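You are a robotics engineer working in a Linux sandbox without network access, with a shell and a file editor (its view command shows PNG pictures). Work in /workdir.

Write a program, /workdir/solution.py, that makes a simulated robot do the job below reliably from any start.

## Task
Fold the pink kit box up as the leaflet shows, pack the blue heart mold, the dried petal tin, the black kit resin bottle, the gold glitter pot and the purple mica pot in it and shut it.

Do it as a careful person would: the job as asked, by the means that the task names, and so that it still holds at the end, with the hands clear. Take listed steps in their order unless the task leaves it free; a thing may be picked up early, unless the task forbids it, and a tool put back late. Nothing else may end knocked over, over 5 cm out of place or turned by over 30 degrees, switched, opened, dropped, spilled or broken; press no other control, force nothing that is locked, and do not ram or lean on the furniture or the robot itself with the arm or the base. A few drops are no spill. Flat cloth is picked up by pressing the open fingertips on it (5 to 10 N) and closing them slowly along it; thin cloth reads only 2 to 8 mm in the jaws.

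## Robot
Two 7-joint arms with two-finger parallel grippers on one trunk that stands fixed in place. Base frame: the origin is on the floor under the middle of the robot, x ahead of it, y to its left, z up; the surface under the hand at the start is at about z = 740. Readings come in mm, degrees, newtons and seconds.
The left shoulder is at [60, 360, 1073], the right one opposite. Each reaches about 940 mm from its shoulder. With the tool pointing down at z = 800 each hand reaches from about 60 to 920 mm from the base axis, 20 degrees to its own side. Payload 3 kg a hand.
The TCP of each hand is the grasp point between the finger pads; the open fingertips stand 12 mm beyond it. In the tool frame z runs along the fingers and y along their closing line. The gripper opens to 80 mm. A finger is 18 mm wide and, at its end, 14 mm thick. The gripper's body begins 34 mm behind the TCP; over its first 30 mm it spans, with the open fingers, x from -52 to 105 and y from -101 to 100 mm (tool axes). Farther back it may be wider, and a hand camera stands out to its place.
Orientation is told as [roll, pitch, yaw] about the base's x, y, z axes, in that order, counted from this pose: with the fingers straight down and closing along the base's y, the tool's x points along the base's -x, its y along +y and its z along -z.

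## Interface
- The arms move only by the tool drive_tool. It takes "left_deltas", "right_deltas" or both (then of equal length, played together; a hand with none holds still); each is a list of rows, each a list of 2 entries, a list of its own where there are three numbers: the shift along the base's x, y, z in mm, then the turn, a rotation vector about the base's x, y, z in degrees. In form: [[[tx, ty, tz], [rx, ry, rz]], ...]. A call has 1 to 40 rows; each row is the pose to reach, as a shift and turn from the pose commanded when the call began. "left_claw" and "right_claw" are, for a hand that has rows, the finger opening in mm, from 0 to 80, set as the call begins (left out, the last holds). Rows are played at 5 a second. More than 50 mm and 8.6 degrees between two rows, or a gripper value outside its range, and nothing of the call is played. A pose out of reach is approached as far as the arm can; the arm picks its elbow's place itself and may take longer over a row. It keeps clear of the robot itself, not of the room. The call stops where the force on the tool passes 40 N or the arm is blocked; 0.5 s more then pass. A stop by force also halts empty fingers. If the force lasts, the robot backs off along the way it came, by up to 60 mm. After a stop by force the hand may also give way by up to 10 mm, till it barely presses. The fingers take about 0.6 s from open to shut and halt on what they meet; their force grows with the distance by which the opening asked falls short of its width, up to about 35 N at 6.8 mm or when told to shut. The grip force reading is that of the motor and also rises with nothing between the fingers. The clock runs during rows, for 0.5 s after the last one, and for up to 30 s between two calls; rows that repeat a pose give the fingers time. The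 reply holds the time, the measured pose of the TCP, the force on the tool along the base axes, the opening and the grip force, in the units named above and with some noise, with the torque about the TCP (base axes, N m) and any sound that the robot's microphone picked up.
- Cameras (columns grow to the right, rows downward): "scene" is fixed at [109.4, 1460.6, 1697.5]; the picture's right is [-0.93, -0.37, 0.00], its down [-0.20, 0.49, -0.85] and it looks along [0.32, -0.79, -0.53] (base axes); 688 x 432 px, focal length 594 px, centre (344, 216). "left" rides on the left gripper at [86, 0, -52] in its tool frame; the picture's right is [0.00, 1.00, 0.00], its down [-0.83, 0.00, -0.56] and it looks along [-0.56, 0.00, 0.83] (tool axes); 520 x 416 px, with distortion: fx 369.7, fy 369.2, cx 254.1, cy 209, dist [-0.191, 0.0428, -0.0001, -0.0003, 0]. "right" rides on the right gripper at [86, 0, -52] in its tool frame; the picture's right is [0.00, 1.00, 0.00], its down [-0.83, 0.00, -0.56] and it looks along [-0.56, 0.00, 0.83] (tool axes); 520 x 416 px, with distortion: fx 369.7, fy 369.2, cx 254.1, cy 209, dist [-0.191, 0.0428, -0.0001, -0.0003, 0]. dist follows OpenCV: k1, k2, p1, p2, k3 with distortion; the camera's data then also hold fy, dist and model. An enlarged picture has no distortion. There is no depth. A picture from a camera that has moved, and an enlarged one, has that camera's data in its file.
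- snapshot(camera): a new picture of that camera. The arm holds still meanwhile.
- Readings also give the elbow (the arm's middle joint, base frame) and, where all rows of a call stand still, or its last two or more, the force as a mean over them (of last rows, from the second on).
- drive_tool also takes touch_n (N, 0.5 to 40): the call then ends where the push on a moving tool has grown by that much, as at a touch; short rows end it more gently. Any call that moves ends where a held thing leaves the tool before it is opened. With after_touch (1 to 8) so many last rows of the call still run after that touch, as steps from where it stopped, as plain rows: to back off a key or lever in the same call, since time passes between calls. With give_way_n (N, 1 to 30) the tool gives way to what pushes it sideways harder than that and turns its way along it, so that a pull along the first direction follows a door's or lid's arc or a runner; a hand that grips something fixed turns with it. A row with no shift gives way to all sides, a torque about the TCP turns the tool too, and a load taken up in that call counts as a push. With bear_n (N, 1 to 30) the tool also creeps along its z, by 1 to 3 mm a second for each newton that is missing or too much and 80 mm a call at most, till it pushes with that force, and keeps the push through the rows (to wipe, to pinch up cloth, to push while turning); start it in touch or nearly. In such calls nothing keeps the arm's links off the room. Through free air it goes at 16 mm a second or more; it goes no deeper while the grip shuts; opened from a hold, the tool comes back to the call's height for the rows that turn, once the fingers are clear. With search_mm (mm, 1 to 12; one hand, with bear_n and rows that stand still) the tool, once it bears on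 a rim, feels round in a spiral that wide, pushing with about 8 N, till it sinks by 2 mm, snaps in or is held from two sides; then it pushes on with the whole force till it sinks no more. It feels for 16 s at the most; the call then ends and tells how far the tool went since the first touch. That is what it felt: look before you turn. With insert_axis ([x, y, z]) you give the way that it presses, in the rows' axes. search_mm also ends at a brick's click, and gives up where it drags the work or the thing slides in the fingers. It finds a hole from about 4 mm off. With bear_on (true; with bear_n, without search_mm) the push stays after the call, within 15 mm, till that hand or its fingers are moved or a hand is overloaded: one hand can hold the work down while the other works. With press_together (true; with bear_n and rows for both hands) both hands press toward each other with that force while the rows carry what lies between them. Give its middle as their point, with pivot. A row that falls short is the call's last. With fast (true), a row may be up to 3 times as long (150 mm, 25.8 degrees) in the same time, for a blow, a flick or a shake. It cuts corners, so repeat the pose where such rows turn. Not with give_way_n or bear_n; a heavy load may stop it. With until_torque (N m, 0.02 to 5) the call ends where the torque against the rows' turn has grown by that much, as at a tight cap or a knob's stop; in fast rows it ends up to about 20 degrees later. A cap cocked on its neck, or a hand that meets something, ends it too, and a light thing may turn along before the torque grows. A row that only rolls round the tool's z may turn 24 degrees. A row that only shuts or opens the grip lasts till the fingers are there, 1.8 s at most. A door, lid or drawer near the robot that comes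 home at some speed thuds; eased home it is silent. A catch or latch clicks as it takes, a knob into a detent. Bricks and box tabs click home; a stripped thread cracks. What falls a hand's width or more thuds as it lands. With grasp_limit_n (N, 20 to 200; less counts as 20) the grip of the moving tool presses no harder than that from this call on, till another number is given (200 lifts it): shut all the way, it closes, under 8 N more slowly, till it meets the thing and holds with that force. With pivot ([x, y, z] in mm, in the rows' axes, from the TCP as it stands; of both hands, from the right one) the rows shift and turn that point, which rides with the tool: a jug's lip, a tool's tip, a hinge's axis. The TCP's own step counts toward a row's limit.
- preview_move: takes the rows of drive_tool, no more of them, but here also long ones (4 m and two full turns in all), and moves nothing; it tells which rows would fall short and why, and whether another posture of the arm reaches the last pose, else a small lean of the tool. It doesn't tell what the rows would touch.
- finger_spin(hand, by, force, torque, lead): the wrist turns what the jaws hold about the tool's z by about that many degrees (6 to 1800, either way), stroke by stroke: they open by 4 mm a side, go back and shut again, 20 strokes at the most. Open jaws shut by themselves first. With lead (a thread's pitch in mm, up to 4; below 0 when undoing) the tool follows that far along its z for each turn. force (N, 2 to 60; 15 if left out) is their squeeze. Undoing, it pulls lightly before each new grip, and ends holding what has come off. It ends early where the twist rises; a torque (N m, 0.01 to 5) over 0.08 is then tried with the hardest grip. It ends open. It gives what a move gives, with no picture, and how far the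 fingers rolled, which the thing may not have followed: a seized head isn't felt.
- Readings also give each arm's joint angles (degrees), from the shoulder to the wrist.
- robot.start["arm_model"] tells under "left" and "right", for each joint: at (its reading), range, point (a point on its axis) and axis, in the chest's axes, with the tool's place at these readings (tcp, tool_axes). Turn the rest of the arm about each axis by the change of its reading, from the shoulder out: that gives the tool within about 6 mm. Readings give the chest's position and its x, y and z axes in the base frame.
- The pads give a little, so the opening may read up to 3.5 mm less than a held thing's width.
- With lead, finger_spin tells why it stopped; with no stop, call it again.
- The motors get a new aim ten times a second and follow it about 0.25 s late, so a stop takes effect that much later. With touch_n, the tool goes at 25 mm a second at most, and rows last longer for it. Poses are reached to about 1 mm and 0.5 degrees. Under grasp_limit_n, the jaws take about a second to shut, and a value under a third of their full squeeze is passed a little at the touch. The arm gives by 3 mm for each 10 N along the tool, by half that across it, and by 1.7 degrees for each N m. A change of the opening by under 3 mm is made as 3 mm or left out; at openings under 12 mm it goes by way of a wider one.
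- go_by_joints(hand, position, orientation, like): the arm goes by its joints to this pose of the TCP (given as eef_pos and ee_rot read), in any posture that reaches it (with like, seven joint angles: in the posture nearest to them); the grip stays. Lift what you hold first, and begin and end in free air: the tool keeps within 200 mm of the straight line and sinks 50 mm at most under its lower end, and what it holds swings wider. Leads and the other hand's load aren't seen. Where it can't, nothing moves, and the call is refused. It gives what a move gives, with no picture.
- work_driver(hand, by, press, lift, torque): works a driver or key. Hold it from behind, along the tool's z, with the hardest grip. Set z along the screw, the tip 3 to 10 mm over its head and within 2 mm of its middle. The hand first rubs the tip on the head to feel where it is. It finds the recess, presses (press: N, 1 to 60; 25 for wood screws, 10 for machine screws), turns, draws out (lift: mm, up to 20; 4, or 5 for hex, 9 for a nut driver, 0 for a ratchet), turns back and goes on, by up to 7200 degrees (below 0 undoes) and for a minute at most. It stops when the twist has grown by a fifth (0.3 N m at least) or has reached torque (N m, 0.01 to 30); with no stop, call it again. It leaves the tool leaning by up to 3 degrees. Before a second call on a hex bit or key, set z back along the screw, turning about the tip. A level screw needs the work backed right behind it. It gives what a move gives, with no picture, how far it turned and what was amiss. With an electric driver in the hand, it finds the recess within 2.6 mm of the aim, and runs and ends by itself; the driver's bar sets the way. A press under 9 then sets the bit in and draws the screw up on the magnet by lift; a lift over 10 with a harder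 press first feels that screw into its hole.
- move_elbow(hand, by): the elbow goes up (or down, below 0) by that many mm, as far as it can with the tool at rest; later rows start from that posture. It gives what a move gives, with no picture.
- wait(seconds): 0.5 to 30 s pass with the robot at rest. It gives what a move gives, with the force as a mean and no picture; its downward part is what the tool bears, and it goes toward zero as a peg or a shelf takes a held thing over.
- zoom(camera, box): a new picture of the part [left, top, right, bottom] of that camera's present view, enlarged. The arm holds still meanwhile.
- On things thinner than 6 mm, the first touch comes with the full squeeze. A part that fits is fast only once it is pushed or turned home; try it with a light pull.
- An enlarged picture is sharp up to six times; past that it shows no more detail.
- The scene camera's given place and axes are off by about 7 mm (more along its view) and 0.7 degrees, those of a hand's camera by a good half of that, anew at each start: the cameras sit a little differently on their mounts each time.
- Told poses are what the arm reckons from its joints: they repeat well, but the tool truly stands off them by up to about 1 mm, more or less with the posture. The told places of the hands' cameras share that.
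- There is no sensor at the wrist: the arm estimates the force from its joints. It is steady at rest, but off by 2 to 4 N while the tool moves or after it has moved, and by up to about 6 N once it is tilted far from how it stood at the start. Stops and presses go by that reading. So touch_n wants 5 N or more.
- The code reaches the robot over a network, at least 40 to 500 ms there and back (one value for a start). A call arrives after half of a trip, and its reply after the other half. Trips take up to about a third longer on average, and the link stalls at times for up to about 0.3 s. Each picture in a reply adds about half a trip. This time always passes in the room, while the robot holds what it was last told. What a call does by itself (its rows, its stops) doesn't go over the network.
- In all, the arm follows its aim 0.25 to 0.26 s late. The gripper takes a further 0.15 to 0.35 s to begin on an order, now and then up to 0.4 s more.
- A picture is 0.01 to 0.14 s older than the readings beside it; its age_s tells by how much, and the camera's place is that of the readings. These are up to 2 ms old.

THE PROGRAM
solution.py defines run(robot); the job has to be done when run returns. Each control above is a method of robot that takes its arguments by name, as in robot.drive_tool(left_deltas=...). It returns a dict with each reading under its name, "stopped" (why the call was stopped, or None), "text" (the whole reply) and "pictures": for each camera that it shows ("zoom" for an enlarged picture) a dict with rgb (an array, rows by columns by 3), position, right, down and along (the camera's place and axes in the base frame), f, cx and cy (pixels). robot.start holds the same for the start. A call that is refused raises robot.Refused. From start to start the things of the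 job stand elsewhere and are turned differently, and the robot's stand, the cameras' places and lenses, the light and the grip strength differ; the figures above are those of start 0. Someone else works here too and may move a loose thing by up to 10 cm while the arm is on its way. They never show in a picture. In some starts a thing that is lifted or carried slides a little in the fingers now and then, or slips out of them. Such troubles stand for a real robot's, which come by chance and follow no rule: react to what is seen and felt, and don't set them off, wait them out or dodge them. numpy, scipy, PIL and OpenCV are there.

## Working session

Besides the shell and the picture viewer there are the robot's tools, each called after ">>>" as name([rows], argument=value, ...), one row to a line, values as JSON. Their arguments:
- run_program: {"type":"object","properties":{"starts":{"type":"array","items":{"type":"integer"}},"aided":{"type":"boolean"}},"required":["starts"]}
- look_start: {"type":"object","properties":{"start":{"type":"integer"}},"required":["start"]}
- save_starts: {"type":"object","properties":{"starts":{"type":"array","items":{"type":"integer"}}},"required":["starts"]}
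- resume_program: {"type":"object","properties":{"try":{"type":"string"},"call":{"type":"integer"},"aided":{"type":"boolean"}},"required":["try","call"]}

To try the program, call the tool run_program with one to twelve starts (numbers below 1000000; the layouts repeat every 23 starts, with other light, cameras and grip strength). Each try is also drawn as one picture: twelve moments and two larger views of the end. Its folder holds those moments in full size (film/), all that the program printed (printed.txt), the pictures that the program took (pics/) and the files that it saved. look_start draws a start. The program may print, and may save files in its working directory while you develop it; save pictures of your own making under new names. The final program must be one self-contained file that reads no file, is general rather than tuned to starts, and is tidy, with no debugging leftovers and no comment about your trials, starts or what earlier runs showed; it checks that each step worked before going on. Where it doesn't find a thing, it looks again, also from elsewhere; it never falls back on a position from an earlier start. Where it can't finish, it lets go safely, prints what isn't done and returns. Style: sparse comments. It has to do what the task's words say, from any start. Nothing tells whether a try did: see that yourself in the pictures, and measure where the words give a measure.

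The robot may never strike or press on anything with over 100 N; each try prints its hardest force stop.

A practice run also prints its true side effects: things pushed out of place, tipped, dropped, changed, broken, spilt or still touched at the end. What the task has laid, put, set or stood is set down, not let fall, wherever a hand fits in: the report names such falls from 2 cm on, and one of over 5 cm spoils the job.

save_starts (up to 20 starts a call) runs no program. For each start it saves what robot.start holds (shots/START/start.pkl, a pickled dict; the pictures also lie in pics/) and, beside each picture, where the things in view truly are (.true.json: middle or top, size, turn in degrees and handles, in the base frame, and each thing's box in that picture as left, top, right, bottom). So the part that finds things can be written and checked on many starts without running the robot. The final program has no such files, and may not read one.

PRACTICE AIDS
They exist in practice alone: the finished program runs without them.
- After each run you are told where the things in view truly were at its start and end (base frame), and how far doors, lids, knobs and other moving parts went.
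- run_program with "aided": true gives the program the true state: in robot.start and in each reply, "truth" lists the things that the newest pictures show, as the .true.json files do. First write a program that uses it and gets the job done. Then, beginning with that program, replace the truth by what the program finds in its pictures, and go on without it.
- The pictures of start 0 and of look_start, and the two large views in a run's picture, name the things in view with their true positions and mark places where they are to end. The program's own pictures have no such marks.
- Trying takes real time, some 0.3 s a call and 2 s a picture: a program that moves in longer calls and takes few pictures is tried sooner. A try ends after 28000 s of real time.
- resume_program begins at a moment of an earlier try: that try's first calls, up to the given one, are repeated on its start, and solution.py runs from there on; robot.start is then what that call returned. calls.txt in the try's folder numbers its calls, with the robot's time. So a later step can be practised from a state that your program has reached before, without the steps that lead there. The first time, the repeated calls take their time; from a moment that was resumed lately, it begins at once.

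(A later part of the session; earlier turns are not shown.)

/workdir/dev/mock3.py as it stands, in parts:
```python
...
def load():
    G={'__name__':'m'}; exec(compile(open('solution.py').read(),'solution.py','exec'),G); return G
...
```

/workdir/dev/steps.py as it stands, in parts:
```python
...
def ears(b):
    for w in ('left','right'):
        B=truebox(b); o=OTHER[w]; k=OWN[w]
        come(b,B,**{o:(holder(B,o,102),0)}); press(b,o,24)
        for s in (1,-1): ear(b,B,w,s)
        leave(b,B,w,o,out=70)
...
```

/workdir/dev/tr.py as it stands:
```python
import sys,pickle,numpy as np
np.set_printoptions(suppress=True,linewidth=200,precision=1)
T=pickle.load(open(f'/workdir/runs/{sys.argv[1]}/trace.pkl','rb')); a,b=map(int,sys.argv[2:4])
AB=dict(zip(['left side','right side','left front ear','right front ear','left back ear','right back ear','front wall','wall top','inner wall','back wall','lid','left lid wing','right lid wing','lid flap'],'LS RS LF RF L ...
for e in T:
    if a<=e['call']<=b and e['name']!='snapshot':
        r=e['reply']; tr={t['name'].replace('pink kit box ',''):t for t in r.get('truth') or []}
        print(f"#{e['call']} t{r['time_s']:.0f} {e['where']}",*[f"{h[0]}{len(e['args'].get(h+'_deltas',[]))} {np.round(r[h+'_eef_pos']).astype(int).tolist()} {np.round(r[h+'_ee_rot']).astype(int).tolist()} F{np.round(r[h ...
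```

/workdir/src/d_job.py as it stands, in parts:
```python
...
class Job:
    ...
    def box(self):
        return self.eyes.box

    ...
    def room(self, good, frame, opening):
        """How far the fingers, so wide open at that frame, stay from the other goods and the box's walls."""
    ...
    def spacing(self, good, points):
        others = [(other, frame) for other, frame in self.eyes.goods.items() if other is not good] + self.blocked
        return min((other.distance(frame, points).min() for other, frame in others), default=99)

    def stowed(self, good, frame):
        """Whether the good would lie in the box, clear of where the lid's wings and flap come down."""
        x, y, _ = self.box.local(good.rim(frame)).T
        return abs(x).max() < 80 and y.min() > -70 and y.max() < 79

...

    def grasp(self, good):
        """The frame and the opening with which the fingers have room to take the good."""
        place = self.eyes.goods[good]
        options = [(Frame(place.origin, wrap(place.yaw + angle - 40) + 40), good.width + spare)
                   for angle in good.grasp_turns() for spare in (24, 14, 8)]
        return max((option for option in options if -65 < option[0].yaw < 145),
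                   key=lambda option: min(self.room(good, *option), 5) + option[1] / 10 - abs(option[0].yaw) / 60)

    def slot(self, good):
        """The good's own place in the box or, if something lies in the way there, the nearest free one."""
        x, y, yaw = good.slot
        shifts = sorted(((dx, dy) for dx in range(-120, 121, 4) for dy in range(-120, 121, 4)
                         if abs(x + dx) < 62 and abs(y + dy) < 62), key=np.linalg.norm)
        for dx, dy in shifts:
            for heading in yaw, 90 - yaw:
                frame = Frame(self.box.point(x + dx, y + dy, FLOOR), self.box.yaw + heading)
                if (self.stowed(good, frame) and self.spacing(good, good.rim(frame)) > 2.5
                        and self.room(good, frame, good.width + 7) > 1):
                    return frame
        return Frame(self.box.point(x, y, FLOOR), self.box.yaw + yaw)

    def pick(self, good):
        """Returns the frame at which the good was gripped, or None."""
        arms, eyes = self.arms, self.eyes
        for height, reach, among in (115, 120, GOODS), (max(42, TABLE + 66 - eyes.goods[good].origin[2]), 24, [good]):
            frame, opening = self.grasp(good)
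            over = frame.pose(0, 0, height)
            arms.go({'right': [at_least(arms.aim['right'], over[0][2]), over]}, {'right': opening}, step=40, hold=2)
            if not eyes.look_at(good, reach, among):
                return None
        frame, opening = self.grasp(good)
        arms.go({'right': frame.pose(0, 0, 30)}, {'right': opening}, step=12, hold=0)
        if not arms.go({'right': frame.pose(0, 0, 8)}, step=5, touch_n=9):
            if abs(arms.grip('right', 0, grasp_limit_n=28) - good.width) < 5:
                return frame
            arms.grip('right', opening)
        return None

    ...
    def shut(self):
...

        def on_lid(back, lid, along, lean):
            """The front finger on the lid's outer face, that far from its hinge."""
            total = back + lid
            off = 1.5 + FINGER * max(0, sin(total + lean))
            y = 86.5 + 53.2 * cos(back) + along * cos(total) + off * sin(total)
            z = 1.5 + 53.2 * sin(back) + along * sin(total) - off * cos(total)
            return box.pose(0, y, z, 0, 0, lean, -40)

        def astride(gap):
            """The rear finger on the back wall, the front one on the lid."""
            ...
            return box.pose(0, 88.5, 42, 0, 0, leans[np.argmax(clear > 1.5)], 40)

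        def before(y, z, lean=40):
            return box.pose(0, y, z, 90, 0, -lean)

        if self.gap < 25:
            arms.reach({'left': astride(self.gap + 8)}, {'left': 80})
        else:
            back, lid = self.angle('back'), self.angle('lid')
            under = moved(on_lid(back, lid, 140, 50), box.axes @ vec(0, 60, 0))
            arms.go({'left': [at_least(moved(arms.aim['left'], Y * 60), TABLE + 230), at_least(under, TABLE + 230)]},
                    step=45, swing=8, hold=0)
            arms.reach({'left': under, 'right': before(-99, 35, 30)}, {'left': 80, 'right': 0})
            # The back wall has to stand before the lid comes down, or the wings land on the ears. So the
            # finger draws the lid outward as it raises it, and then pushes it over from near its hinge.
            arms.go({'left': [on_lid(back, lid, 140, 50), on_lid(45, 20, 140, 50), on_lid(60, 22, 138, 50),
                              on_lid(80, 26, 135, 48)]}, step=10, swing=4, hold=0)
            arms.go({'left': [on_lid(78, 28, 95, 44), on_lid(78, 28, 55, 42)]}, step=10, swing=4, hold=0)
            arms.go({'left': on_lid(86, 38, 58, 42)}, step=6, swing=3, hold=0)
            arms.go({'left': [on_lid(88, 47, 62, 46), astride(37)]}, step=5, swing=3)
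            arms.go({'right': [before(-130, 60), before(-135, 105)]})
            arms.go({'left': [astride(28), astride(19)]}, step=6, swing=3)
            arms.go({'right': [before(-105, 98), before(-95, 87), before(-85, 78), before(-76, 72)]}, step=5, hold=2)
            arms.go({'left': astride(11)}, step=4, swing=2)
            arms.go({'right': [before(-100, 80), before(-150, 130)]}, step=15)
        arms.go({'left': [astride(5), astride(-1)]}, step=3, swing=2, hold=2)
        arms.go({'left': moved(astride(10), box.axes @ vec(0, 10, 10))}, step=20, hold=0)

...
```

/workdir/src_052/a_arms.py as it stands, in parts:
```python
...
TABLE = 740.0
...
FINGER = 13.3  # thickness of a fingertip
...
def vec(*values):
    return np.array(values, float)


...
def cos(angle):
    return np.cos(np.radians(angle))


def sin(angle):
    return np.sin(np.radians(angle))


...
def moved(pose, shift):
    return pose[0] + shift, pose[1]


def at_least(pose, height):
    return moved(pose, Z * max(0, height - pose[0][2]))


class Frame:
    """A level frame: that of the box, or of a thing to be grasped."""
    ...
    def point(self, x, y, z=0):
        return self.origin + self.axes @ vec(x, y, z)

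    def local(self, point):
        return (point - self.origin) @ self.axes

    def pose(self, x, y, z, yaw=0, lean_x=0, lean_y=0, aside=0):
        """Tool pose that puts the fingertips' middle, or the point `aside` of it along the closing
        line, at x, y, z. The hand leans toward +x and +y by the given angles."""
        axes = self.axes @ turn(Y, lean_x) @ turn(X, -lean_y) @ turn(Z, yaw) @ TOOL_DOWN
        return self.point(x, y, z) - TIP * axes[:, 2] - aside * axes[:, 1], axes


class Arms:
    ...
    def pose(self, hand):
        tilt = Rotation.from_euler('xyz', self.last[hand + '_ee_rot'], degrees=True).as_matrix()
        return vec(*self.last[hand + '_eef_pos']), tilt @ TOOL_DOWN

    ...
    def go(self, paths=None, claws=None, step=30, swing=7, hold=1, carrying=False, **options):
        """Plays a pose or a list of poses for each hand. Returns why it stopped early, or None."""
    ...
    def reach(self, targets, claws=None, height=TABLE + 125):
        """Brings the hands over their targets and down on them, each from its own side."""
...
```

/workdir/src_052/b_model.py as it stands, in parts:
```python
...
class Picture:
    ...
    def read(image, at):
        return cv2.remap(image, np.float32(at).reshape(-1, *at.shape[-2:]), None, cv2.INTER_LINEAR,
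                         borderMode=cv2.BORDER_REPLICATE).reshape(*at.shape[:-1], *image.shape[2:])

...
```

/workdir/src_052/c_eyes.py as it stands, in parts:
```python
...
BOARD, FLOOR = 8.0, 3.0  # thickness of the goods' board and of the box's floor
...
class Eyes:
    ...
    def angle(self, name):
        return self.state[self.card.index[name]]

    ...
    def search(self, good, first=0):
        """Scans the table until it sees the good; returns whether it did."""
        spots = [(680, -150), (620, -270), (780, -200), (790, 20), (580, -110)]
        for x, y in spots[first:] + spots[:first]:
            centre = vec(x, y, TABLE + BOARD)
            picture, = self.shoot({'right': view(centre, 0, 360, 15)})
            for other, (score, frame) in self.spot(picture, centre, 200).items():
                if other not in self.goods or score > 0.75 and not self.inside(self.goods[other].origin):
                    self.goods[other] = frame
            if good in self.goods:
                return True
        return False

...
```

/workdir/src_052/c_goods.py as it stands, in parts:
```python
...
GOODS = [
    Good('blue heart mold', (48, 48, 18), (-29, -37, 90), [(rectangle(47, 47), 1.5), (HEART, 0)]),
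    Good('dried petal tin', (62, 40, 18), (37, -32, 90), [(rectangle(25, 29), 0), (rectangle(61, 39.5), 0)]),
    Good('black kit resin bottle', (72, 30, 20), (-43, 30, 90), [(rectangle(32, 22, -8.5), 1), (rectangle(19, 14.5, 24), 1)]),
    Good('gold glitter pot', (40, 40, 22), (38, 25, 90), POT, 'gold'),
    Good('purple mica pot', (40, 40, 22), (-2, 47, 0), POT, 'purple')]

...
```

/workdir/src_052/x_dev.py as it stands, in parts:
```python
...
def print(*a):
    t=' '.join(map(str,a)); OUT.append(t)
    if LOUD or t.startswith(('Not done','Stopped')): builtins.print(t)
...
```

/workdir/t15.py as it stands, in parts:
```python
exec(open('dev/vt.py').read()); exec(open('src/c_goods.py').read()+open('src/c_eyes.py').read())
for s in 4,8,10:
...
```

```bash
cd /workdir; for s in 16 42 24 26 17 18; do echo == $s; grep -n "into\|gap\|!!" runs/064_start$s/out.txt | cut -c1-200 | tail -12; done
```

```text
== 16
11:   #130 !! latch:887<roll_front:876 heard: click, click
22:#225 t608 into heart:in[-28, -34]e2.1/0 box 611,86,-5.8 err -1.0,0.7,-0.1 q0.86 j3 -10 3 cpu1
25:#238 t638 into heart:in[-28, -34]e2.0/-1 petal:in[36, -32]e1.3/0 box 612,86,-5.9 err -0.7,0.8,-0.1 q0.87 j3 -10 5 cpu1
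28:#251 t667 into heart:in[-28, -35]e1.6/0 petal:in[37, -31]e1.6/0 resin:in[-43, 32]e0.8/2 box 612,86,-5.8 err -0.8,0.8,-0.1 q0.86 j3 -10 7 cpu1
31:#264 t696 into heart:in[-28, -35]e1.7/0 petal:in[37, -32]e0.9/0 resin:in[-43, 33]e0.2/2 glitter:in[37, 26]e1.6 box 612,86,-5.9 err -0.8,1.0,-0.1 q0.86 j3 -10 9 cpu1
34:#277 t722 into heart:in[-28, -34]e1.9/0 petal:in[37, -31]e1.5/0 resin:in[-43, 32]e0.8/2 glitter:in[37, 26]e1.1 mica:in[-1, 47]e0.3 box 612,86,-5.9 err -1.0,0.7,-0.1 q0.86 j3 -10 7 cpu1
36:#297 gap 0.0 {'BW': 87.6, 'FL': 87.5}
== 42
10:   #122 !! grip:172<latch:893 heard: click, click
20:#201 t491 into heart:in[-26, -35]e2.8/1 WT=83(true 88) box 605,87,-9.2 err 0.5,1.6,-0.2 q0.84 j3 -6 0 cpu1
23:#214 t517 into heart:in[-27, -35]e2.7/1 petal:in[38, -31]e1.9/0 WT=83(true 88) box 605,87,-9.1 err 0.8,1.6,-0.1 q0.80 j3 -6 2 cpu1
26:#227 t543 into heart:in[-26, -35]e3.0/1 petal:in[38, -31]e2.2/0 resin:in[-45, 32]e1.0/2 WT=83(true 88) box 605,87,-9.2 err 0.3,1.8,-0.2 q0.84 j3 -6 3 cpu1
29:#240 t570 into heart:in[-26, -35]e2.9/1 petal:in[38, -32]e1.5/0 resin:in[-45, 32]e1.2/1 glitter:in[39, 24]e0.9 WT=83(true 88) box 605,87,-9.2 err 0.7,1.7,-0.2 q0.80 j3 -6 6 cpu1
32:#253 t593 into heart:in[-27, -35]e2.8/1 petal:in[38, -32]e1.4/-1 resin:in[-46, 32]e0.9/1 glitter:in[39, 25]e1.3 mica:in[-2, 48]e1.3 WT=83(true 88) box 606,87,-9.1 err 0.9,1.7,-0.1 q0.79 j3 -6 5 cpu
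34:#273 gap -2.0 {'BW': 88.2, 'LID': 93.5, 'FL': 86.3}
== 24
10:   #120 !! grip:172<latch:893 heard: click, click
20:#199 t477 into heart:in[-27, -34]e2.1/0 WT=83(true 89) IW=96(true 90) FL=113(true 50) box 605,87,-8.0 err -0.4,0.8,-0.1 q0.85 j3 -5 2 cpu1
23:#212 t503 into heart:in[-28, -34]e2.0/1 petal:in[37, -31]e1.0/2 WT=83(true 89) IW=96(true 90) FL=113(true 50) box 605,87,-8.0 err -0.3,0.7,-0.1 q0.82 j3 -5 4 cpu1
26:#225 t529 into heart:in[-28, -34]e1.9/1 petal:in[37, -30]e1.9/0 resin:in[-44, 33]e0.1/2 WT=83(true 89) IW=96(true 90) FL=113(true 50) box 606,87,-8.1 err -0.1,0.7,-0.2 q0.82 j3 -5 6 cpu1
29:#238 t555 into heart:in[-27, -34]e1.5/2 petal:in[36, -31]e1.4/-1 resin:in[-43, 32]e1.1/2 glitter:in[38, 27]e0.6 WT=83(true 89) IW=96(true 90) FL=113(true 50) box 605,87,-8.0 err -0.3,0.7,-0.1 q0.87
32:#251 t577 into heart:in[-28, -34]e2.2/1 petal:in[37, -31]e1.3/0 resin:in[-43, 32]e0.4/3 glitter:in[37, 28]e0.9 mica:in[-2, 47]e0.6 WT=83(true 89) IW=96(true 90) FL=113(true 50) box 605,88,-8.1 err 
34:   #256 !! reach:181<shut:1051 stopped in row 14 (left hand): the force on the tool passed its limit at 40 N (the readings are from after the stop); the commanded pose is now the measured one
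36:#260 gap 90 {'BW': 25.8, 'LID': -0.9, 'FL': 50.2}
38:   #265 !! reach:181<shut:1051 stopped in row 14 (left hand): the force on the tool passed its limit at 40 N (the readings are from after the stop); the commanded pose is now the measured one
40:#269 gap 90 {'BW': 25.8, 'LID': -0.9, 'FL': 50.2}
42:#290 gap -2.5 {'BW': 88.8, 'FL': 86.6}
== 26
10:   #118 !! grip:172<latch:893 heard: click, click
20:#197 t572 into heart:in[-28, -34]e2.2/2 WT=83(true 89) IW=96(true 90) box 607,85,-7.9 err 1.5,-0.4,0.2 q0.88 j3 -12 7 cpu1
23:#210 t604 into heart:in[-28, -34]e2.3/2 petal:in[38, -33]e2.0/-1 WT=83(true 89) IW=96(true 90) box 607,85,-7.9 err 1.5,-0.3,0.2 q0.89 j3 -12 8 cpu1
26:#223 t637 into heart:in[-29, -34]e2.3/1 petal:in[38, -32]e2.2/1 resin:in[-42, 31]e1.3/2 WT=83(true 89) IW=96(true 90) box 607,85,-7.9 err 1.4,-0.3,0.2 q0.88 j3 -12 9 cpu1
29:#236 t670 into heart:in[-29, -34]e2.6/1 petal:in[39, -33]e1.8/0 resin:in[-42, 31]e1.5/2 glitter:in[39, 22]e0.8 WT=83(true 89) IW=96(true 90) box 607,85,-8.0 err 1.7,-0.2,0.2 q0.88 j3 -12 9 cpu1
32:#249 t701 into heart:in[-29, -34]e2.5/1 petal:in[38, -34]e1.7/0 resin:in[-42, 31]e1.4/3 glitter:in[38, 22]e0.2 mica:in[-2, 48]e1.7 WT=83(true 89) IW=96(true 90) box 607,85,-7.9 err 1.6,-0.3,0.2 q0.
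34:#269 gap -1.0 {'BW': 87.7, 'FL': 86.9}
== 17
10:   #119 !! grip:172<latch:893 heard: click, click
20:#198 t476 into heart:in[-28, -36]e0.7/0 box 608,84,-8.2 err -0.4,-0.9,-0.2 q0.71 j3 -7 2 cpu1
23:#205 t486 into heart:in[-27, -36]e1.2/0 box 608,84,-8.2 err -0.0,-1.0,-0.2 q0.74 j3 -6 2 cpu1
27:#220 t516 into heart:in[-28, -36]e0.7/1 petal:in[38, -34]e0.2/0 box 608,84,-8.2 err -0.5,-0.8,-0.1 q0.67 j3 -6 3 cpu1
30:#233 t539 into heart:in[-28, -36]e0.4/-1 petal:in[38, -34]e0.1/0 box 608,84,-8.2 err -0.3,-1.0,-0.2 q0.77 j3 -7 4 cpu1
33:#239 t553 into heart:in[-28, -36]e0.5/1 petal:in[38, -34]e0.5/0 box 608,84,-8.2 err -0.2,-1.0,-0.2 q0.72 j3 -7 2 cpu1
37:#254 t583 into heart:in[-27, -36]e1.1/-1 petal:in[38, -34]e0.0/-1 resin:in[-42, 30]e1.0/1 box 608,84,-8.1 err -0.2,-1.0,-0.1 q0.68 j3 -6 4 cpu1
40:#267 t609 into heart:in[-28, -36]e0.8/1 petal:in[38, -34]e0.3/-1 resin:in[-42, 30]e0.8/1 glitter:in[38, 23]e0.8 box 608,84,-8.2 err -0.4,-0.7,-0.1 q0.72 j3 -6 6 cpu1
43:#280 t633 into heart:in[-28, -36]e0.5/1 petal:in[38, -34]e0.2/0 resin:in[-42, 30]e0.8/1 glitter:in[38, 23]e0.8 mica:in[-3, 48]e1.6 box 608,84,-8.2 err -0.4,-0.7,-0.0 q0.72 j3 -6 4 cpu1
45:   #286 !! shut:1054<shut_up:1157 stopped in row 5 (left hand): the force on the tool passed its limit at 40 N (the readings are from after the stop); the commanded pose is now the measured one
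47:#290 gap 90 {'BW': 26.8, 'LID': -0.8, 'FL': 49.5}
49:#311 gap -1.0 {'BW': 88.1, 'FL': 87.5}
== 18
10:   #120 !! grip:172<latch:893 heard: click, click
20:#199 t522 into heart:in[-29, -33]e1.5/-1 box 608,86,-8.2 err -0.6,0.5,-0.2 q0.84 j3 -7 2 cpu1
23:#212 t551 into heart:in[-29, -33]e3.1/1 petal:in[37, -31]e1.3/-1 box 607,87,-8.3 err -0.7,0.9,-0.3 q0.86 j3 -7 4 cpu1
26:#225 t580 into heart:in[-29, -33]e2.5/1 petal:in[37, -31]e1.4/-2 resin:in[-43, 33]e0.8/3 box 607,87,-8.3 err -1.1,0.8,-0.1 q0.86 j3 -7 7 cpu1
29:#238 t608 into heart:in[-29, -33]e2.5/1 petal:in[37, -31]e1.3/-1 resin:in[-43, 33]e0.8/2 glitter:in[37, 28]e1.3 box 607,87,-8.3 err -0.7,0.7,-0.3 q0.86 j3 -7 7 cpu1
32:#251 t633 into heart:in[-28, -33]e2.2/0 petal:in[37, -31]e1.7/0 resin:in[-43, 33]e0.8/3 glitter:in[36, 28]e1.7 mica:in[-1, 47]e1.1 box 607,87,-8.3 err -0.8,0.7,-0.3 q0.85 j3 -7 6 cpu1
34:#271 gap 0.0 {'BW': 87.8, 'FL': 87.8}
```

```bash
cd /workdir; cat > dev/lp.py <<'EOF'
"""lp.py RUN call call ... -> pics/a.png montage of logged pictures"""
import sys,pickle,cv2,numpy as np
ims=[]
for a in sys.argv[1:]:
    if not a.isdigit(): L=pickle.load(open(f'/workdir/runs/{a}/log.pkl','rb')); continue
    e=min(L,key=lambda e:abs(e['call']-int(a))); im=cv2.imdecode(e['pic']['rgb'],1)[...,::-1].copy()
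    cv2.putText(im,f"{e['call']} {e['hand']}",(4,16),0,.5,(0,255,0),1); ims.append(im)
c=3 if len(ims)!=4 else 2
while len(ims)%c and len(ims)>c: ims.append(np.zeros_like(ims[0]))
cv2.imwrite('/workdir/pics/a.png',np.vstack([np.hstack(ims[i:i+c]) for i in range(0,len(ims),c)]))
EOF
python3 dev/lp.py 064_start32 235 318 348 064_start35 236 306 336
```

```text
(no output)
```

View /workdir/pics/a.png

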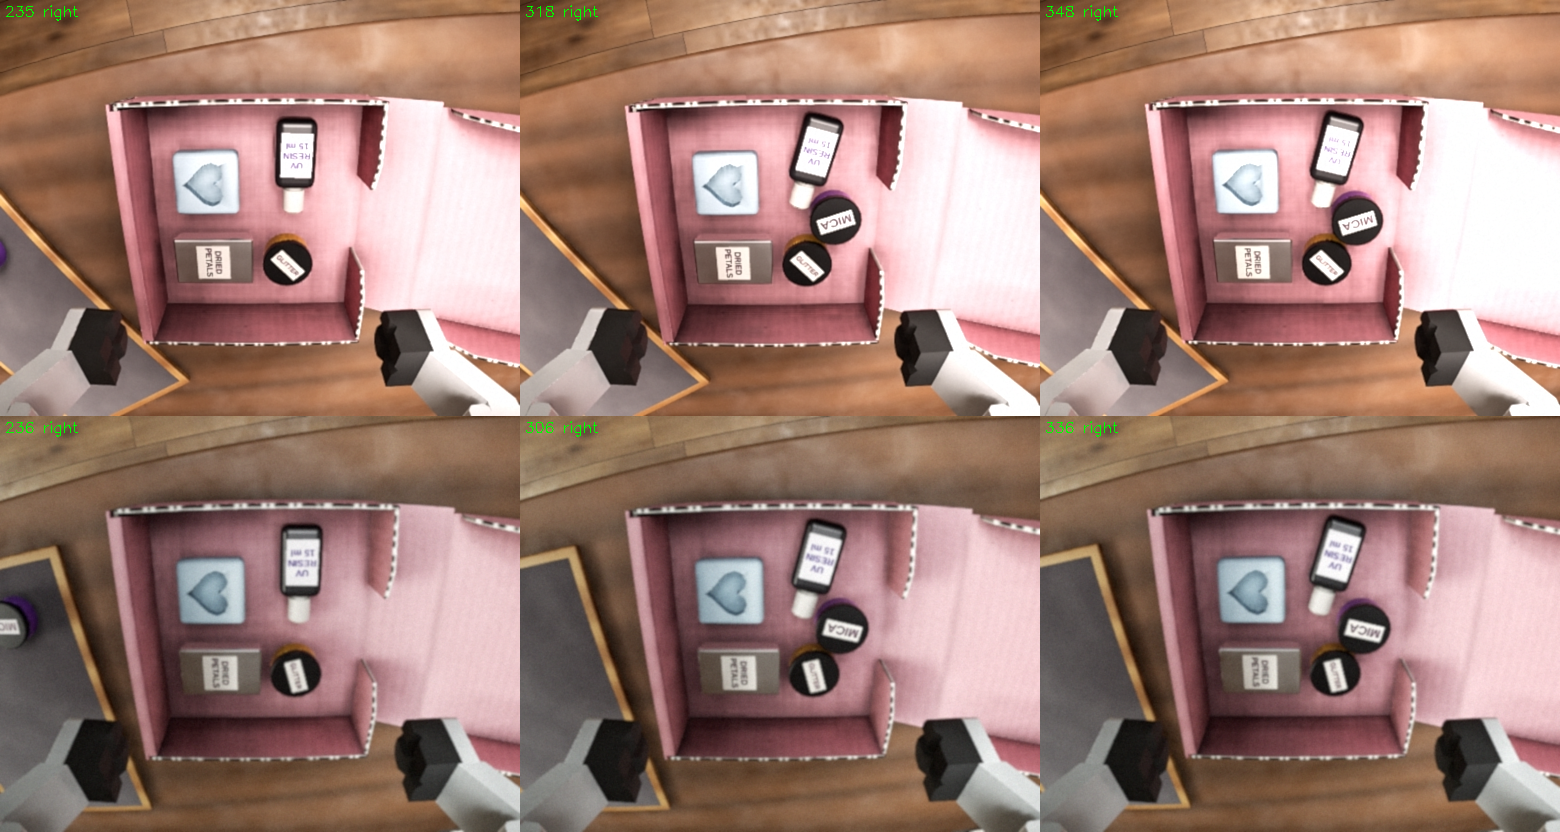

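```bash
cd /workdir; python3 dev/tr.py 064_start24 251 275 BW LID FL; echo; python3 dev/tr.py 064_start17 280 296 BW LID FL; echo; python3 dev/tr.py 064_start18 251 262 BW LID FL; grep -n "" runs/064_start24/solution.py | sed -n 1048,1056p
```

```text
#252 t581 withdraw:194<track:648 l13 [634, 358, 986] [0, 0, -85] F[0, 3, -1] w80 r13 [514, -6, 986] [0, 0, 30] F[1, 2, 0] w80 FL=50 LID=-1 
#255 t585 shut:1049<shut_up:1157 l14 [656, 446, 970] [-50, 0, -8] F[-1, 1, -2] w80 FL=50 LID=-1 
#256 t589 reach:181<shut:1051 l14 [656, 446, 790] [-50, 0, -8] F[1, 2, -1] w80 r14 [593, -17, 787] [0, -30, 82] F[-3, 1, 0] w0 FL=50 LID=-1 stopped in row 14 (left hand): the force
#257 t590 lift:187<withdraw:192 l3 [656, 446, 865] [-50, 0, -8] F[0, 2, -2] w80 r3 [592, -17, 865] [0, -30, 82] F[-2, 1, -1] w0 FL=50 LID=-1 
#258 t594 withdraw:194<lid_gap:662 l16 [624, 331, 1036] [0, 0, -85] F[2, 2, -1] w80 r16 [478, -82, 1036] [0, 0, 30] F[0, 0, -1] w80 FL=50 LID=-1 BW=26 
#261 t596 withdraw:194<track:648 l6 [634, 368, 1003] [0, 0, -85] F[1, 1, 0] w80 r6 [505, -10, 1003] [0, 0, 30] F[0, -1, -2] w80 FL=50 LID=-1 
#264 t604 shut:1049<shut_up:1157 l14 [656, 447, 970] [-50, 0, -8] F[0, 1, -1] w80 FL=50 LID=-1 
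#265 t608 reach:181<shut:1051 l14 [656, 447, 789] [-50, 0, -8] F[1, 3, 2] w79 r14 [592, -17, 788] [0, -30, 82] F[-2, 1, -2] w0 FL=50 LID=-1 stopped in row 14 (left hand): the force
#266 t609 lift:187<withdraw:192 l3 [656, 447, 866] [-50, 0, -8] F[0, 2, -2] w80 r3 [593, -16, 865] [0, -30, 82] F[-2, 2, 0] w0 FL=50 LID=-1 
#267 t613 withdraw:194<lid_gap:662 l16 [624, 331, 1036] [0, 0, -85] F[0, 2, -1] w80 r16 [478, -82, 1036] [0, 0, 30] F[0, -2, -1] w80 FL=50 LID=-1 BW=26 
#270 t615 withdraw:194<track:648 l6 [634, 369, 1003] [0, 0, -85] F[-1, 2, -1] w80 r6 [506, -11, 1003] [0, 0, 30] F[-1, -1, 1] w80 FL=50 LID=-1 
#273 t623 shut:1049<shut_up:1157 l14 [657, 447, 970] [-50, 0, -8] F[0, 2, -2] w80 FL=50 LID=-1 
#274 t627 reach:181<shut:1051 l14 [658, 447, 789] [-50, 0, -8] F[1, 2, 6] w79 r14 [592, -16, 785] [0, -30, 82] F[-3, 1, -2] w0 FL=50 LID=-1 
#275 t634 shut:1054<shut_up:1157 l33 [619, 187, 901] [-48, 0, -8] F[0, 4, -2] w80 LID=11 FL=56 

#281 t637 withdraw:194<track:648 l13 [636, 353, 986] [0, 0, -85] F[0, 3, 1] w80 r13 [516, -9, 986] [0, 0, 30] F[0, 0, -2] w80 FL=50 LID=-1 
#284 t641 shut:1049<shut_up:1157 l14 [659, 444, 970] [-50, 0, -8] F[2, 0, 3] w80 FL=50 LID=-1 
#285 t647 reach:181<shut:1051 l14 [660, 444, 789] [-50, 0, -8] F[-1, 1, 4] w80 r14 [594, -19, 785] [0, -30, 82] F[0, -2, 0] w0 FL=50 LID=-1 
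#286 t648 shut:1054<shut_up:1157 l33 [656, 420, 789] [-50, 0, -8] F[1, 0, 2] w80 FL=50 LID=-1 stopped in row 5 (left hand): the force 
#287 t649 lift:187<withdraw:192 l3 [655, 420, 864] [-50, 0, -8] F[1, 1, 0] w80 r3 [594, -19, 864] [0, -30, 82] F[0, -1, 1] w0 FL=50 LID=-1 
#288 t653 withdraw:194<lid_gap:662 l16 [626, 328, 1037] [0, 0, -85] F[1, 0, 1] w80 r16 [480, -84, 1037] [0, 0, 30] F[1, -1, 0] w80 FL=50 LID=-1 BW=27 
#291 t655 withdraw:194<track:648 l6 [635, 366, 1003] [0, 0, -85] F[2, 0, 0] w80 r6 [506, -13, 1003] [0, 0, 30] F[-1, -2, -1] w80 FL=50 LID=-1 
#294 t664 shut:1049<shut_up:1157 l14 [658, 443, 970] [-50, 0, -8] F[2, 0, 3] w80 FL=50 LID=-1 
#295 t669 reach:181<shut:1051 l14 [659, 443, 791] [-50, 0, -8] F[2, -1, 3] w80 r14 [594, -18, 786] [0, -30, 82] F[0, -2, 1] w0 FL=50 LID=-1 
#296 t677 shut:1054<shut_up:1157 l33 [622, 185, 904] [-48, 0, -8] F[1, 2, 1] w80 LID=11 FL=57 

#252 t637 withdraw:194<track:648 l13 [636, 356, 986] [0, 0, -85] F[0, 0, 0] w79 r13 [516, -7, 985] [0, 0, 30] F[0, -1, 0] w79 FL=50 LID=-1 
#255 t642 shut:1049<shut_up:1157 l14 [659, 444, 970] [-50, 0, -8] F[0, 0, 1] w79 FL=50 LID=-1 
#256 t646 reach:181<shut:1051 l14 [659, 444, 790] [-50, 0, -8] F[1, 0, -1] w79 r14 [594, -17, 786] [0, -30, 82] F[1, 0, 1] w0 FL=50 LID=-1 
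#257 t653 shut:1054<shut_up:1157 l32 [622, 187, 904] [-48, 0, -8] F[1, 1, -1] w79 LID=11 FL=57 
#258 t656 shut:1056<shut_up:1157 l8 [627, 214, 832] [-42, 0, -8] F[1, 2, 1] w79 LID=6 BW=89 
#259 t657 shut:1057<shut_up:1157 l5 [623, 186, 827] [-42, 0, -8] F[1, 3, 1] w79 BW=90 LID=27 
#260 t660 shut:1058<shut_up:1157 l8 [618, 155, 819] [-45, 0, -8] F[1, 1, 1] w79 BW=90 LID=50 
#261 t662 shut:1059<shut_up:1157 r5 [588, -54, 854] [0, -40, 82] F[-1, -3, -1] w0 BW=90 LID=49 FL=56 
#262 t664 shut:1060<shut_up:1157 l7 [617, 145, 813] [-28, 0, -8] F[-1, 2, 1] w80 BW=90 FL=56 LID=67 
1048:            under = moved(on_lid(back, lid, 140, 50), box.axes @ vec(0, 60, 0))
1049:            arms.go({'left': [at_least(moved(arms.aim['left'], Y * 60), TABLE + 230), at_least(under, TABLE + 230)]},
1050:                    step=45, swing=8, hold=0)
1051:            arms.reach({'left': under, 'right': before(-99, 35, 30)}, {'left': 80, 'right': 0})
1052:            # The back wall has to stand before the lid comes down, or the wings land on the ears. So the
1053:            # finger draws the lid outward as it raises it, and then pushes it over from near its hinge.
1054:            arms.go({'left': [on_lid(back, lid, 140, 50), on_lid(45, 20, 140, 50), on_lid(60, 22, 138, 50),
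1055:                              on_lid(80, 26, 135, 48)]}, step=10, swing=4, hold=0)
1056:            arms.go({'left': [on_lid(78, 28, 95, 44), on_lid(78, 28, 55, 42)]}, step=10, swing=4, hold=0)
```

```bash
cd /workdir; cat > dev/layout.py <<'EOF'
import numpy as np,sys,itertools
from scipy.optimize import minimize
S=[(48,48,0),(62,40,0),(72,30,0),(40,40,1),(40,40,1)]
def rot(a): a=np.radians(a); return np.array([[np.cos(a),-np.sin(a)],[np.sin(a),np.cos(a)]])
def rim(i):
    L,W,r=S[i]
    if r: t=np.linspace(0,2*np.pi,24,endpoint=False); return 20*np.c_[np.cos(t),np.sin(t)]
    u=np.linspace(-1,1,9); return np.r_[np.c_[u*L/2,0*u+W/2],np.c_[u*L/2,0*u-W/2],np.c_[0*u+L/2,u*W/2],np.c_[0*u-L/2,u*W/2]]
RIM=[rim(i) for i in range(5)]
TIPS=[np.array([(x,s*((S[i][1]+8)/2+y)) for x in(-9,-4,0,4,9) for s in(-1,1) for y in(0,7,14)]) for i in range(5)]
def dist(i,c,R,P):
    L,W,r=S[i]; rad=20 if r else 2
    o=abs((P-c)@R)-np.array([L,W])/2+rad
    return (np.linalg.norm(np.maximum(o,0),axis=1)+np.minimum(o.max(1),0)-rad).min()
def margins(v,H):
    C=v.reshape(5,2); R=[rot(h) for h in H]; m=[]
    for i in range(5):
        P=RIM[i]@R[i].T+C[i]; T=TIPS[i]@R[i].T+C[i]
        m+=[81-abs(P[:,0]).max(),P[:,1].min()+70,80-P[:,1].max()]
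        m+=[84-abs(T[:,0]).max(),T[:,1].min()+74,78-T[:,1].max()]
        for j in range(i): m+=[dist(j,C[j],R[j],P),dist(j,C[j],R[j],T)+1]
    return np.array(m)
rng=np.random.default_rng(int(sys.argv[1])); best=[]
import time; t0=time.time()
while time.time()-t0<100:
    H=rng.choice([0,90],5); v=rng.uniform(-50,50,10)
    r=minimize(lambda u:-u[-1],np.r_[v,-30],constraints={'type':'ineq','fun':lambda u:margins(u[:-1],H)-u[-1]},method='SLSQP',options=dict(maxiter=40))
    best.append((margins(r.x[:-1],H).min(),H.tolist(),r.x[:-1].round().reshape(5,2).tolist()))
best.sort(reverse=True); print(len(best))
for b in best[:8]: print(round(b[0],1),*b[1:])
EOF
(python3 dev/layout.py 1 > /tmp/l1 &  python3 dev/layout.py 2 > /tmp/l2; wait); sleep 3; cat /tmp/l1 /tmp/l2
```

```text
705
8.0 [90, 0, 90, 0, 0] [[-33.0, -38.0], [42.0, -28.0], [42.0, 36.0], [-4.0, 32.0], [-52.0, 31.0]]
5.9 [0, 90, 0, 90, 90] [[-44.0, 30.0], [-40.0, -33.0], [39.0, 39.0], [40.0, -44.0], [23.0, -2.0]]
4.5 [90, 90, 90, 0, 90] [[-36.0, 3.0], [20.0, -34.0], [8.0, 40.0], [52.0, 35.0], [-41.0, -45.0]]
4.0 [90, 0, 0, 0, 0] [[-38.0, 50.0], [-2.0, 2.0], [41.0, -37.0], [-51.0, -32.0], [57.0, 24.0]]
3.7 [0, 0, 90, 90, 0] [[23.0, -28.0], [-46.0, 18.0], [47.0, 38.0], [-42.0, -46.0], [8.0, 36.0]]
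3.3 [0, 90, 90, 90, 0] [[-38.0, 33.0], [43.0, -4.0], [-39.0, -31.0], [32.0, 57.0], [-1.0, -12.0]]
3.3 [0, 90, 90, 0, 0] [[-54.0, 33.0], [33.0, -36.0], [-48.0, -31.0], [25.0, 36.0], [-9.0, 0.0]]
2.0 [90, 0, 0, 90, 0] [[-9.0, 54.0], [48.0, 37.0], [-43.0, 13.0], [10.0, -19.0], [49.0, -33.0]]
684
5.1 [90, 90, 90, 0, 90] [[2.0, 51.0], [-2.0, -34.0], [46.0, 13.0], [-56.0, -31.0], [-41.0, 12.0]]
4.6 [90, 90, 0, 0, 90] [[-37.0, -41.0], [-40.0, 44.0], [21.0, 40.0], [36.0, -31.0], [1.0, 1.0]]
3.3 [0, 90, 90, 90, 0] [[-54.0, 33.0], [42.0, -36.0], [-35.0, -31.0], [11.0, 51.0], [51.0, 36.0]]
3.0 [90, 90, 0, 90, 90] [[-1.0, -43.0], [29.0, 46.0], [-33.0, 42.0], [42.0, -8.0], [-33.0, 1.0]]
3.0 [0, 90, 90, 0, 0] [[11.0, -17.0], [0.0, 42.0], [-48.0, -11.0], [51.0, 27.0], [58.0, -33.0]]
3.0 [0, 90, 90, 0, 90] [[54.0, 5.0], [-43.0, 46.0], [12.0, 41.0], [-58.0, -33.0], [9.0, -31.0]]
2.4 [90, 0, 90, 0, 0] [[40.0, 32.0], [-48.0, -33.0], [-48.0, 26.0], [-6.0, 6.0], [38.0, -34.0]]
2.0 [0, 0, 0, 90, 90] [[-55.0, 2.0], [48.0, -28.0], [-21.0, -39.0], [9.0, 29.0], [-35.0, 58.0]]
```

```bash
cd /workdir; python3 - <<'EOF' > /tmp/hop.py
s=open('dev/layout.py').read()
s=s[:s.index('rng=')]
print(s+'''
rng=np.random.default_rng(int(sys.argv[1])); import time; t0=time.time()
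def opt(H,v):
    r=minimize(lambda u:-u[-1],np.r_[v,-10],constraints={'type':'ineq','fun':lambda u:margins(u[:-1],H)-u[-1]},method='SLSQP',options=dict(maxiter=30))
    return margins(r.x[:-1],H).min(),list(map(int,H)),r.x[:-1]
pool=[opt([90,0,90,0,0],np.array([-33,-38,42,-28,42,36,-4,32,-52,31.]))]; cur=pool[0]
while time.time()-t0<150:
    m,H,v=cur; H=list(H); C=v.reshape(5,2).copy(); k=rng.integers(4)
    if k==0: i,j=rng.choice(5,2,replace=False); C[[i,j]]=C[[j,i]]
    if k==1: i=rng.integers(5); C[i]=rng.uniform(-50,50,2)
    if k==2: C=C[:,::-1]*rng.choice([-1,1],2); H=[90-h for h in H]
    for i in range(5):
        if rng.random()<.2: H[i]=90-H[i]
    n=opt(H,C.ravel()); pool.append(n)
    if n[0]>m+3*np.log(rng.random()): cur=n
pool.sort(key=lambda b:-b[0]); seen=set()
for b in pool[:60]:
    key=(tuple(b[1]),tuple(np.round(b[2]/15).astype(int)))
    if key not in seen and len(seen)<8: seen.add(key); print(round(b[0],1),b[1],b[2].round().reshape(5,2).astype(int).tolist())
''')
EOF
(python3 /tmp/hop.py 1 > /tmp/l1 &  python3 /tmp/hop.py 2 > /tmp/l2; wait); sleep 2; cat /tmp/l1; echo; cat /tmp/l2
```

```text
8.3 [90, 0, 0, 90, 90] [[34, -38], [42, 32], [-34, 5], [-35, 52], [-36, -42]]
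8.3 [90, 0, 0, 90, 90] [[-33, -38], [-42, 32], [34, 8], [36, -35], [35, 52]]
8.0 [90, 0, 90, 0, 0] [[-33, -38], [42, -28], [42, 36], [-4, 32], [-52, 31]]
7.5 [90, 0, 0, 90, 90] [[34, 49], [41, -28], [-35, -34], [-20, 9], [-38, 52]]
7.5 [90, 0, 0, 90, 90] [[-34, 48], [-42, -28], [37, -33], [11, 9], [38, 52]]
7.5 [90, 0, 90, 90, 90] [[34, -37], [-31, 5], [38, 36], [-30, 52], [-34, -42]]
7.3 [0, 0, 90, 90, 0] [[50, -25], [-43, -29], [-41, 35], [39, 46], [4, 14]]
7.1 [90, 90, 0, 90, 90] [[32, 49], [39, -32], [-33, -34], [-25, 8], [-39, 53]]

9.0 [90, 90, 0, 90, 90] [[33, -24], [31, 40], [-36, 3], [-37, -41], [-35, 47]]
9.0 [90, 90, 0, 90, 90] [[-33, -27], [-33, 40], [36, 3], [37, 47], [37, -41]]
9.0 [90, 90, 0, 90, 90] [[-33, 43], [-37, -27], [36, 3], [37, 47], [37, -41]]
9.0 [90, 90, 0, 90, 90] [[33, 40], [33, -25], [-36, 3], [-37, 47], [-37, -41]]
9.0 [90, 0, 0, 90, 90] [[-33, 43], [-40, -27], [36, 3], [37, 47], [37, -41]]
9.0 [90, 90, 0, 90, 90] [[-33, 34], [-37, -30], [36, 3], [37, 47], [37, -41]]
9.0 [90, 90, 0, 90, 90] [[33, -25], [32, 40], [-36, 3], [-35, 47], [-37, -41]]
8.7 [0, 90, 0, 90, 90] [[36, -23], [31, 40], [-34, 3], [-34, -41], [-35, 47]]
```

```bash
cd /workdir; python3 - <<'EOF'
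import re
p='src/c_goods.py'; s=open(p).read()
s=s.replace("(48, 48, 18), (-29, -37, 90)","(48, 48, 18), (33, -31, 90)").replace("(62, 40, 18), (37, -32, 90)","(62, 40, 18), (32, 38, 90)")
s=s.replace("(72, 30, 20), (-43, 30, 90)","(72, 30, 20), (-35, 3, 0)").replace("(40, 40, 22), (38, 25, 90)","(40, 40, 22), (-36, 48, 90)").replace("(40, 40, 22), (-2, 47, 0)","(40, 40, 22), (-36, -42, 90)")
open(p,'w').write(s)
p='src/d_job.py'; s=open(p).read()
a=s.index("    def stowed(self, good, frame):"); b=s.index("    def grasp(self, good):")
s=s[:a]+'''    def inset(self, good, frame):
        """How far the good lies inside the part of the box that the lid's wings and flap leave free."""
        x, y, _ = self.box.local(good.rim(frame)).T
        return min(80 - abs(x).max(), y.min() + 70, 80 - y.max())

    def packed(self, good):
        return good in self.eyes.goods and self.inset(good, self.eyes.goods[good]) > 0

'''+s[b:]
a=s.index("    def slot(self, good):"); b=s.index("    def pick(self, good):")
s=s[:a]+'''    def slot(self, good):
        """The good's own place in the box or, if something lies in the way there, the nearest free one."""
        x, y, yaw = good.slot
        places = [(x + dx, y + dy) for dx in range(-120, 121, 4) for dy in range(-120, 121, 4)
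                  if abs(x + dx) < 60 and abs(y + dy) < 60]
        best, most = None, -np.inf
        for place in sorted(places, key=lambda place: np.hypot(place[0] - x, place[1] - y)):
            for heading in yaw, 90 - yaw:
                frame = Frame(self.box.point(*place, FLOOR), self.box.yaw + heading)
                margin = min(self.inset(good, frame), self.spacing(good, good.rim(frame)),
                             self.room(good, frame, good.width + 7) + 1)
                if margin > 3:
                    return frame
                if margin > most:
                    best, most = frame, margin
        return best

'''+s[b:]
s=s.replace('''        def on_lid(back, lid, along, lean):
''','''        def on_lid(back, lid, along, lean, width=80):
''').replace("            return box.pose(0, y, z, 0, 0, lean, -40)\n\n        def astride","            return box.pose(0, y, z, 0, 0, lean, -width / 2)\n\n        def astride")
old=s[s.index("            back, lid = self.angle('back'), self.angle('lid')"):s.index("            arms.go({'left': [on_lid(78, 28, 95, 44)")]
new='''            back, lid = self.angle('back'), self.angle('lid')
            # Under a low lid the hand opens less, to keep its rear finger off the table.
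            width = np.clip((on_lid(back, lid, 140, 50, 0)[0][2] - TABLE - 17) / sin(50) - FINGER, 0, 80)
            start = on_lid(back, lid, 140, 50, width)
            under = moved(start, box.axes @ vec(0, 60, 0))
            arms.go({'left': [at_least(moved(arms.aim['left'], Y * 60), TABLE + 230), at_least(under, TABLE + 230)]},
                    step=45, swing=8, hold=0)
            arms.reach({'left': under, 'right': before(-99, 35, 30)}, {'left': width, 'right': 0})
            # The back wall has to stand before the lid comes down, or the wings land on the ears. So the
            # finger draws the lid outward as it raises it, and then pushes it over from near its hinge.
            arms.go({'left': [start, on_lid(45, 20, 140, 50, width)]}, step=10, swing=4, hold=0)
            arms.go({'left': [on_lid(60, 22, 138, 50), on_lid(80, 26, 135, 48)]}, {'left': 80}, step=10, swing=4, hold=0)
'''
s=s.replace(old,new)
open(p,'w').write(s)
p='src/c_eyes.py'; s=open(p).read()
s=s.replace("(790, 20), (580, -110)","(770, 10), (580, -110)")
open(p,'w').write(s)
EOF
bash mk.sh a_arms.py b_model.py c_goods.py c_eyes.py d_job.py x_dev.py; cat dev/mock3.py
```

```text
import sys,pickle,json,numpy as np,runpy,io,contextlib
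from scipy.spatial.transform import Rotation as Rot
L=runpy.run_path('dev/lib.py')
def load():
    G={'__name__':'m'}; exec(compile(open('solution.py').read(),'solution.py','exec'),G); return G
class Mock:
    class Refused(Exception): pass
    def __init__(s,i,G):
        st=pickle.load(open(f'shots/{i}/start.pkl','rb')); s.G=G
        s.p={h:(np.array(st[h+'_eef_pos']),L['rpy'](*st[h+'_ee_rot'])) for h in ('left','right')}
        s.T={t['name']:t for j in (0,i) for t in json.load(open(f'shots/{j}/pics/000_scene.true.json'))['things'] if 'now' not in t}
        s.w={'left':80,'right':80}; s.start=s.reply(); s.out={}; s.n=0; s.held=0
    def reply(s):
        r=dict(stopped=None,text='time_s',pictures={},time_s=0)
        for h,(p,R) in s.p.items():
            r[h+'_eef_pos']=list(p); r[h+'_ee_rot']=list(Rot.from_matrix(R@L['R0']).as_euler('xyz',degrees=True)); r[h+'_wrist_force']=[0,0,0]; r[h+'_width']=s.w[h]; r[h+'_joint angles']=[0]*7
        return r
    def drive_tool(s,**k):
        stop=None; rows={h:[(s.p[h][0]+d[0],Rot.from_rotvec(d[1],degrees=True).as_matrix()@s.p[h][1]) for d in k[h+'_deltas']] for h in s.p if h+'_deltas' in k}
        N=len(next(iter(rows.values()))); s.n+=N
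        c=[];pl=[];d=[]
        for i in sorted(set(list(range(0,N,2))+[N-1])):
            P=[rows[h][i] if h in rows else s.p[h] for h in ('left','right')]
            c.append((L['clearance'](*P),i)); pl.append(L['planner'](*P)); d+=[L['skeleton'](h,rows[h][i])[3] for h in rows]
        xm=min(p[0] for h in rows for p,_ in rows[h])
        if min(c)[0]<8 or min(pl)<12 or max(d)>712 or xm<450: s.out.setdefault(s.G['WHERE'](3),[]).append(f'{s.G["STEP"][0]} c{min(c)[0]:.0f}@{min(c)[1]}/{N} p{min(pl):.0f} r{max(d):.0f} x{xm:.0f}')
        for h in rows:
            p,R=rows[h][-1]
            if 'touch_n' in k and p[2]<755 and k['touch_n']<7: p[2]=755; stop='as much as was asked'
            s.p[h]=(p,R); s.w[h]=k.get(h+'_claw',s.w[h])
            if s.w[h]==0 and 'grasp_limit_n' in k: s.w[h]=s.held
        r=s.reply(); r['stopped']=stop; return r
for i in map(int,sys.argv[1:]):
    G=load(); m=Mock(i,G); J,E=G['Job'],G['Eyes']; F=G['Frame']; Fit=G['Fit']
    t=m.T['pink kit box']; true=np.r_[t['centre'][:2],t['yaw'],np.zeros(14)]
    E.picture=lambda s,h:None
    class FakeFit:
        def __init__(s,card,pictures,state): s.state=np.array(state,float) if G['STEP'][0] else true.copy()
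        def search_place(s,*a,**k): pass
        refine=settle=search_place
        def quality(s): return 1
        def score(s,*a): return 1
    G['Fit']=FakeFit; G['REPORT']=lambda *a:0; G['GOODREP']=lambda *a:''
    world={g:F((*m.T[g.name]['centre'][:2],748),m.T[g.name]['yaw']+90) for g in G['GOODS']}
    E.spot=lambda s,p,c,r,a=G['GOODS']:G['spot_goods'](p,c,r,a)
    G['spot_goods']=lambda p,c,r,goods=G['GOODS']:{g:(0.9,f) for g,f in world.items() if g in goods and abs(f.origin-c)[:2].max()<r}
    def gap(s): s.shoot(G['box_views'](s.box.origin,420)); return 0
    E.lid_gap=gap
    sd,pk,lt=J.set_down,J.pick,J.latch
    def set_down(s,frame,good):
        world[good]=frame; print(good.name,s.box.local(frame.origin).round(),round(frame.yaw-s.box.yaw),file=sys.stderr if len(sys.argv)==2 else None); return sd(s,frame,good)
    def pick(s,g):
        m.held=g.width; r=pk(s,g); print('  took',round(r.yaw),round(s.room(g,r,s.grasp.__func__(s,g)[1])),file=sys.stderr if len(sys.argv)==2 else None); return r
    def latch(s): s.arms.clicks=2; lt(s)
    J.set_down,J.pick,J.latch=set_down,pick,latch
    with contextlib.redirect_stdout(io.StringIO()): G['_run'](G['Spy'](m))
    print(i,'rows',m.n,[l for l in G['OUT'] if l.startswith(('Not','Stopp'))])
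    for k,v in m.out.items(): print('  ',k,v)
```

```bash
cd /workdir; python3 dev/mock3.py 0 2>&1 | tail -20; python3 dev/mock3.py 1 3 5 7 9 11 13 2>&1 | grep -v "took\|^blue\|^dried\|^black\|^gold\|^purple" | cut -c1-200 | tail -30
```

```text
  took -3 20
blue heart mold [ 33. -31.   3.] 90
  took 5 28
dried petal tin [32. 38.  3.] 90
  took 6 47
black kit resin bottle [-35.   3.   3.] 0
  took -3 39
gold glitter pot [-36.  48.   3.] 90
  took -6 62
purple mica pot [-36. -42.   3.] 90
0 rows 2076 []
   reach:181<fold_ear:808<fold_tray:1130 ['box c141@8/12 p141 r590 x436', 'box c141@12/16 p150 r547 x402']
   fold_ear:813<fold_tray:1130 ['box c59@22/23 p86 r414 x443', 'box c59@22/23 p70 r574 x408']
1 rows 2087 []
   reach:181<fold_ear:808<fold_tray:1130 ['box c141@8/12 p141 r590 x436', 'box c141@12/16 p150 r547 x402']
   fold_ear:813<fold_tray:1130 ['box c59@22/23 p86 r414 x443', 'box c59@22/23 p70 r574 x408']
3 rows 2102 []
   reach:181<raise_side:786<fold_side:1119 ['wall c61@14/18 p80 r508 x446']
   land:210<crease:754<raise_side:788 ['wall c60@2/3 p80 r476 x447']
   land:212<crease:754<raise_side:788 ['wall c60@4/9 p81 r479 x447']
   crease:775<raise_side:788<fold_side:1119 ['wall c28@32/40 p51 r519 x446']
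   reach:181<fold_ear:808<fold_tray:1130 ['box c141@8/12 p141 r590 x436', 'box c141@12/16 p150 r547 x402']
   fold_ear:813<fold_tray:1130 ['box c59@22/23 p86 r414 x443', 'box c59@22/23 p70 r574 x408']
5 rows 2074 []
   reach:181<fold_ear:808<fold_tray:1130 ['box c141@8/12 p141 r590 x436', 'box c141@12/16 p150 r547 x402']
   fold_ear:813<fold_tray:1130 ['box c59@22/23 p86 r414 x443', 'box c59@22/23 p70 r574 x408']
7 rows 2104 []
   reach:181<fold_ear:808<fold_tray:1130 ['box c141@8/12 p141 r590 x436', 'box c141@12/16 p150 r547 x402']
   fold_ear:813<fold_tray:1130 ['box c59@22/23 p86 r414 x443', 'box c59@22/23 p70 r574 x408']
9 rows 2115 []
   reach:181<fold_ear:808<fold_tray:1130 ['box c141@8/12 p141 r590 x436', 'box c141@12/16 p150 r547 x402']
   fold_ear:813<fold_tray:1130 ['box c59@22/23 p86 r414 x443', 'box c59@22/23 p70 r574 x408']
11 rows 2104 []
   reach:181<fold_ear:808<fold_tray:1130 ['box c141@8/12 p141 r590 x436', 'box c141@12/16 p150 r547 x402']
   fold_ear:813<fold_tray:1130 ['box c59@22/23 p86 r414 x443', 'box c59@22/23 p70 r574 x408']
13 rows 2081 []
   reach:181<raise_side:786<fold_side:1119 ['wall c61@8/12 p70 r619 x424']
   land:210<crease:754<raise_side:788 ['wall c60@2/3 p66 r325 x425']
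   land:212<crease:754<raise_side:788 ['wall c60@4/9 p62 r330 x425']
   crease:770<raise_side:788<fold_side:1119 ['wall c37@15/16 p58 r338 x429']
   crease:775<raise_side:788<fold_side:1119 ['wall c28@32/40 p58 r365 x424']
   reach:181<fold_ear:808<fold_tray:1130 ['box c141@8/12 p141 r590 x436', 'box c141@12/16 p150 r547 x402']
   fold_ear:813<fold_tray:1130 ['box c59@22/23 p86 r414 x443', 'box c59@22/23 p70 r574 x408']
```

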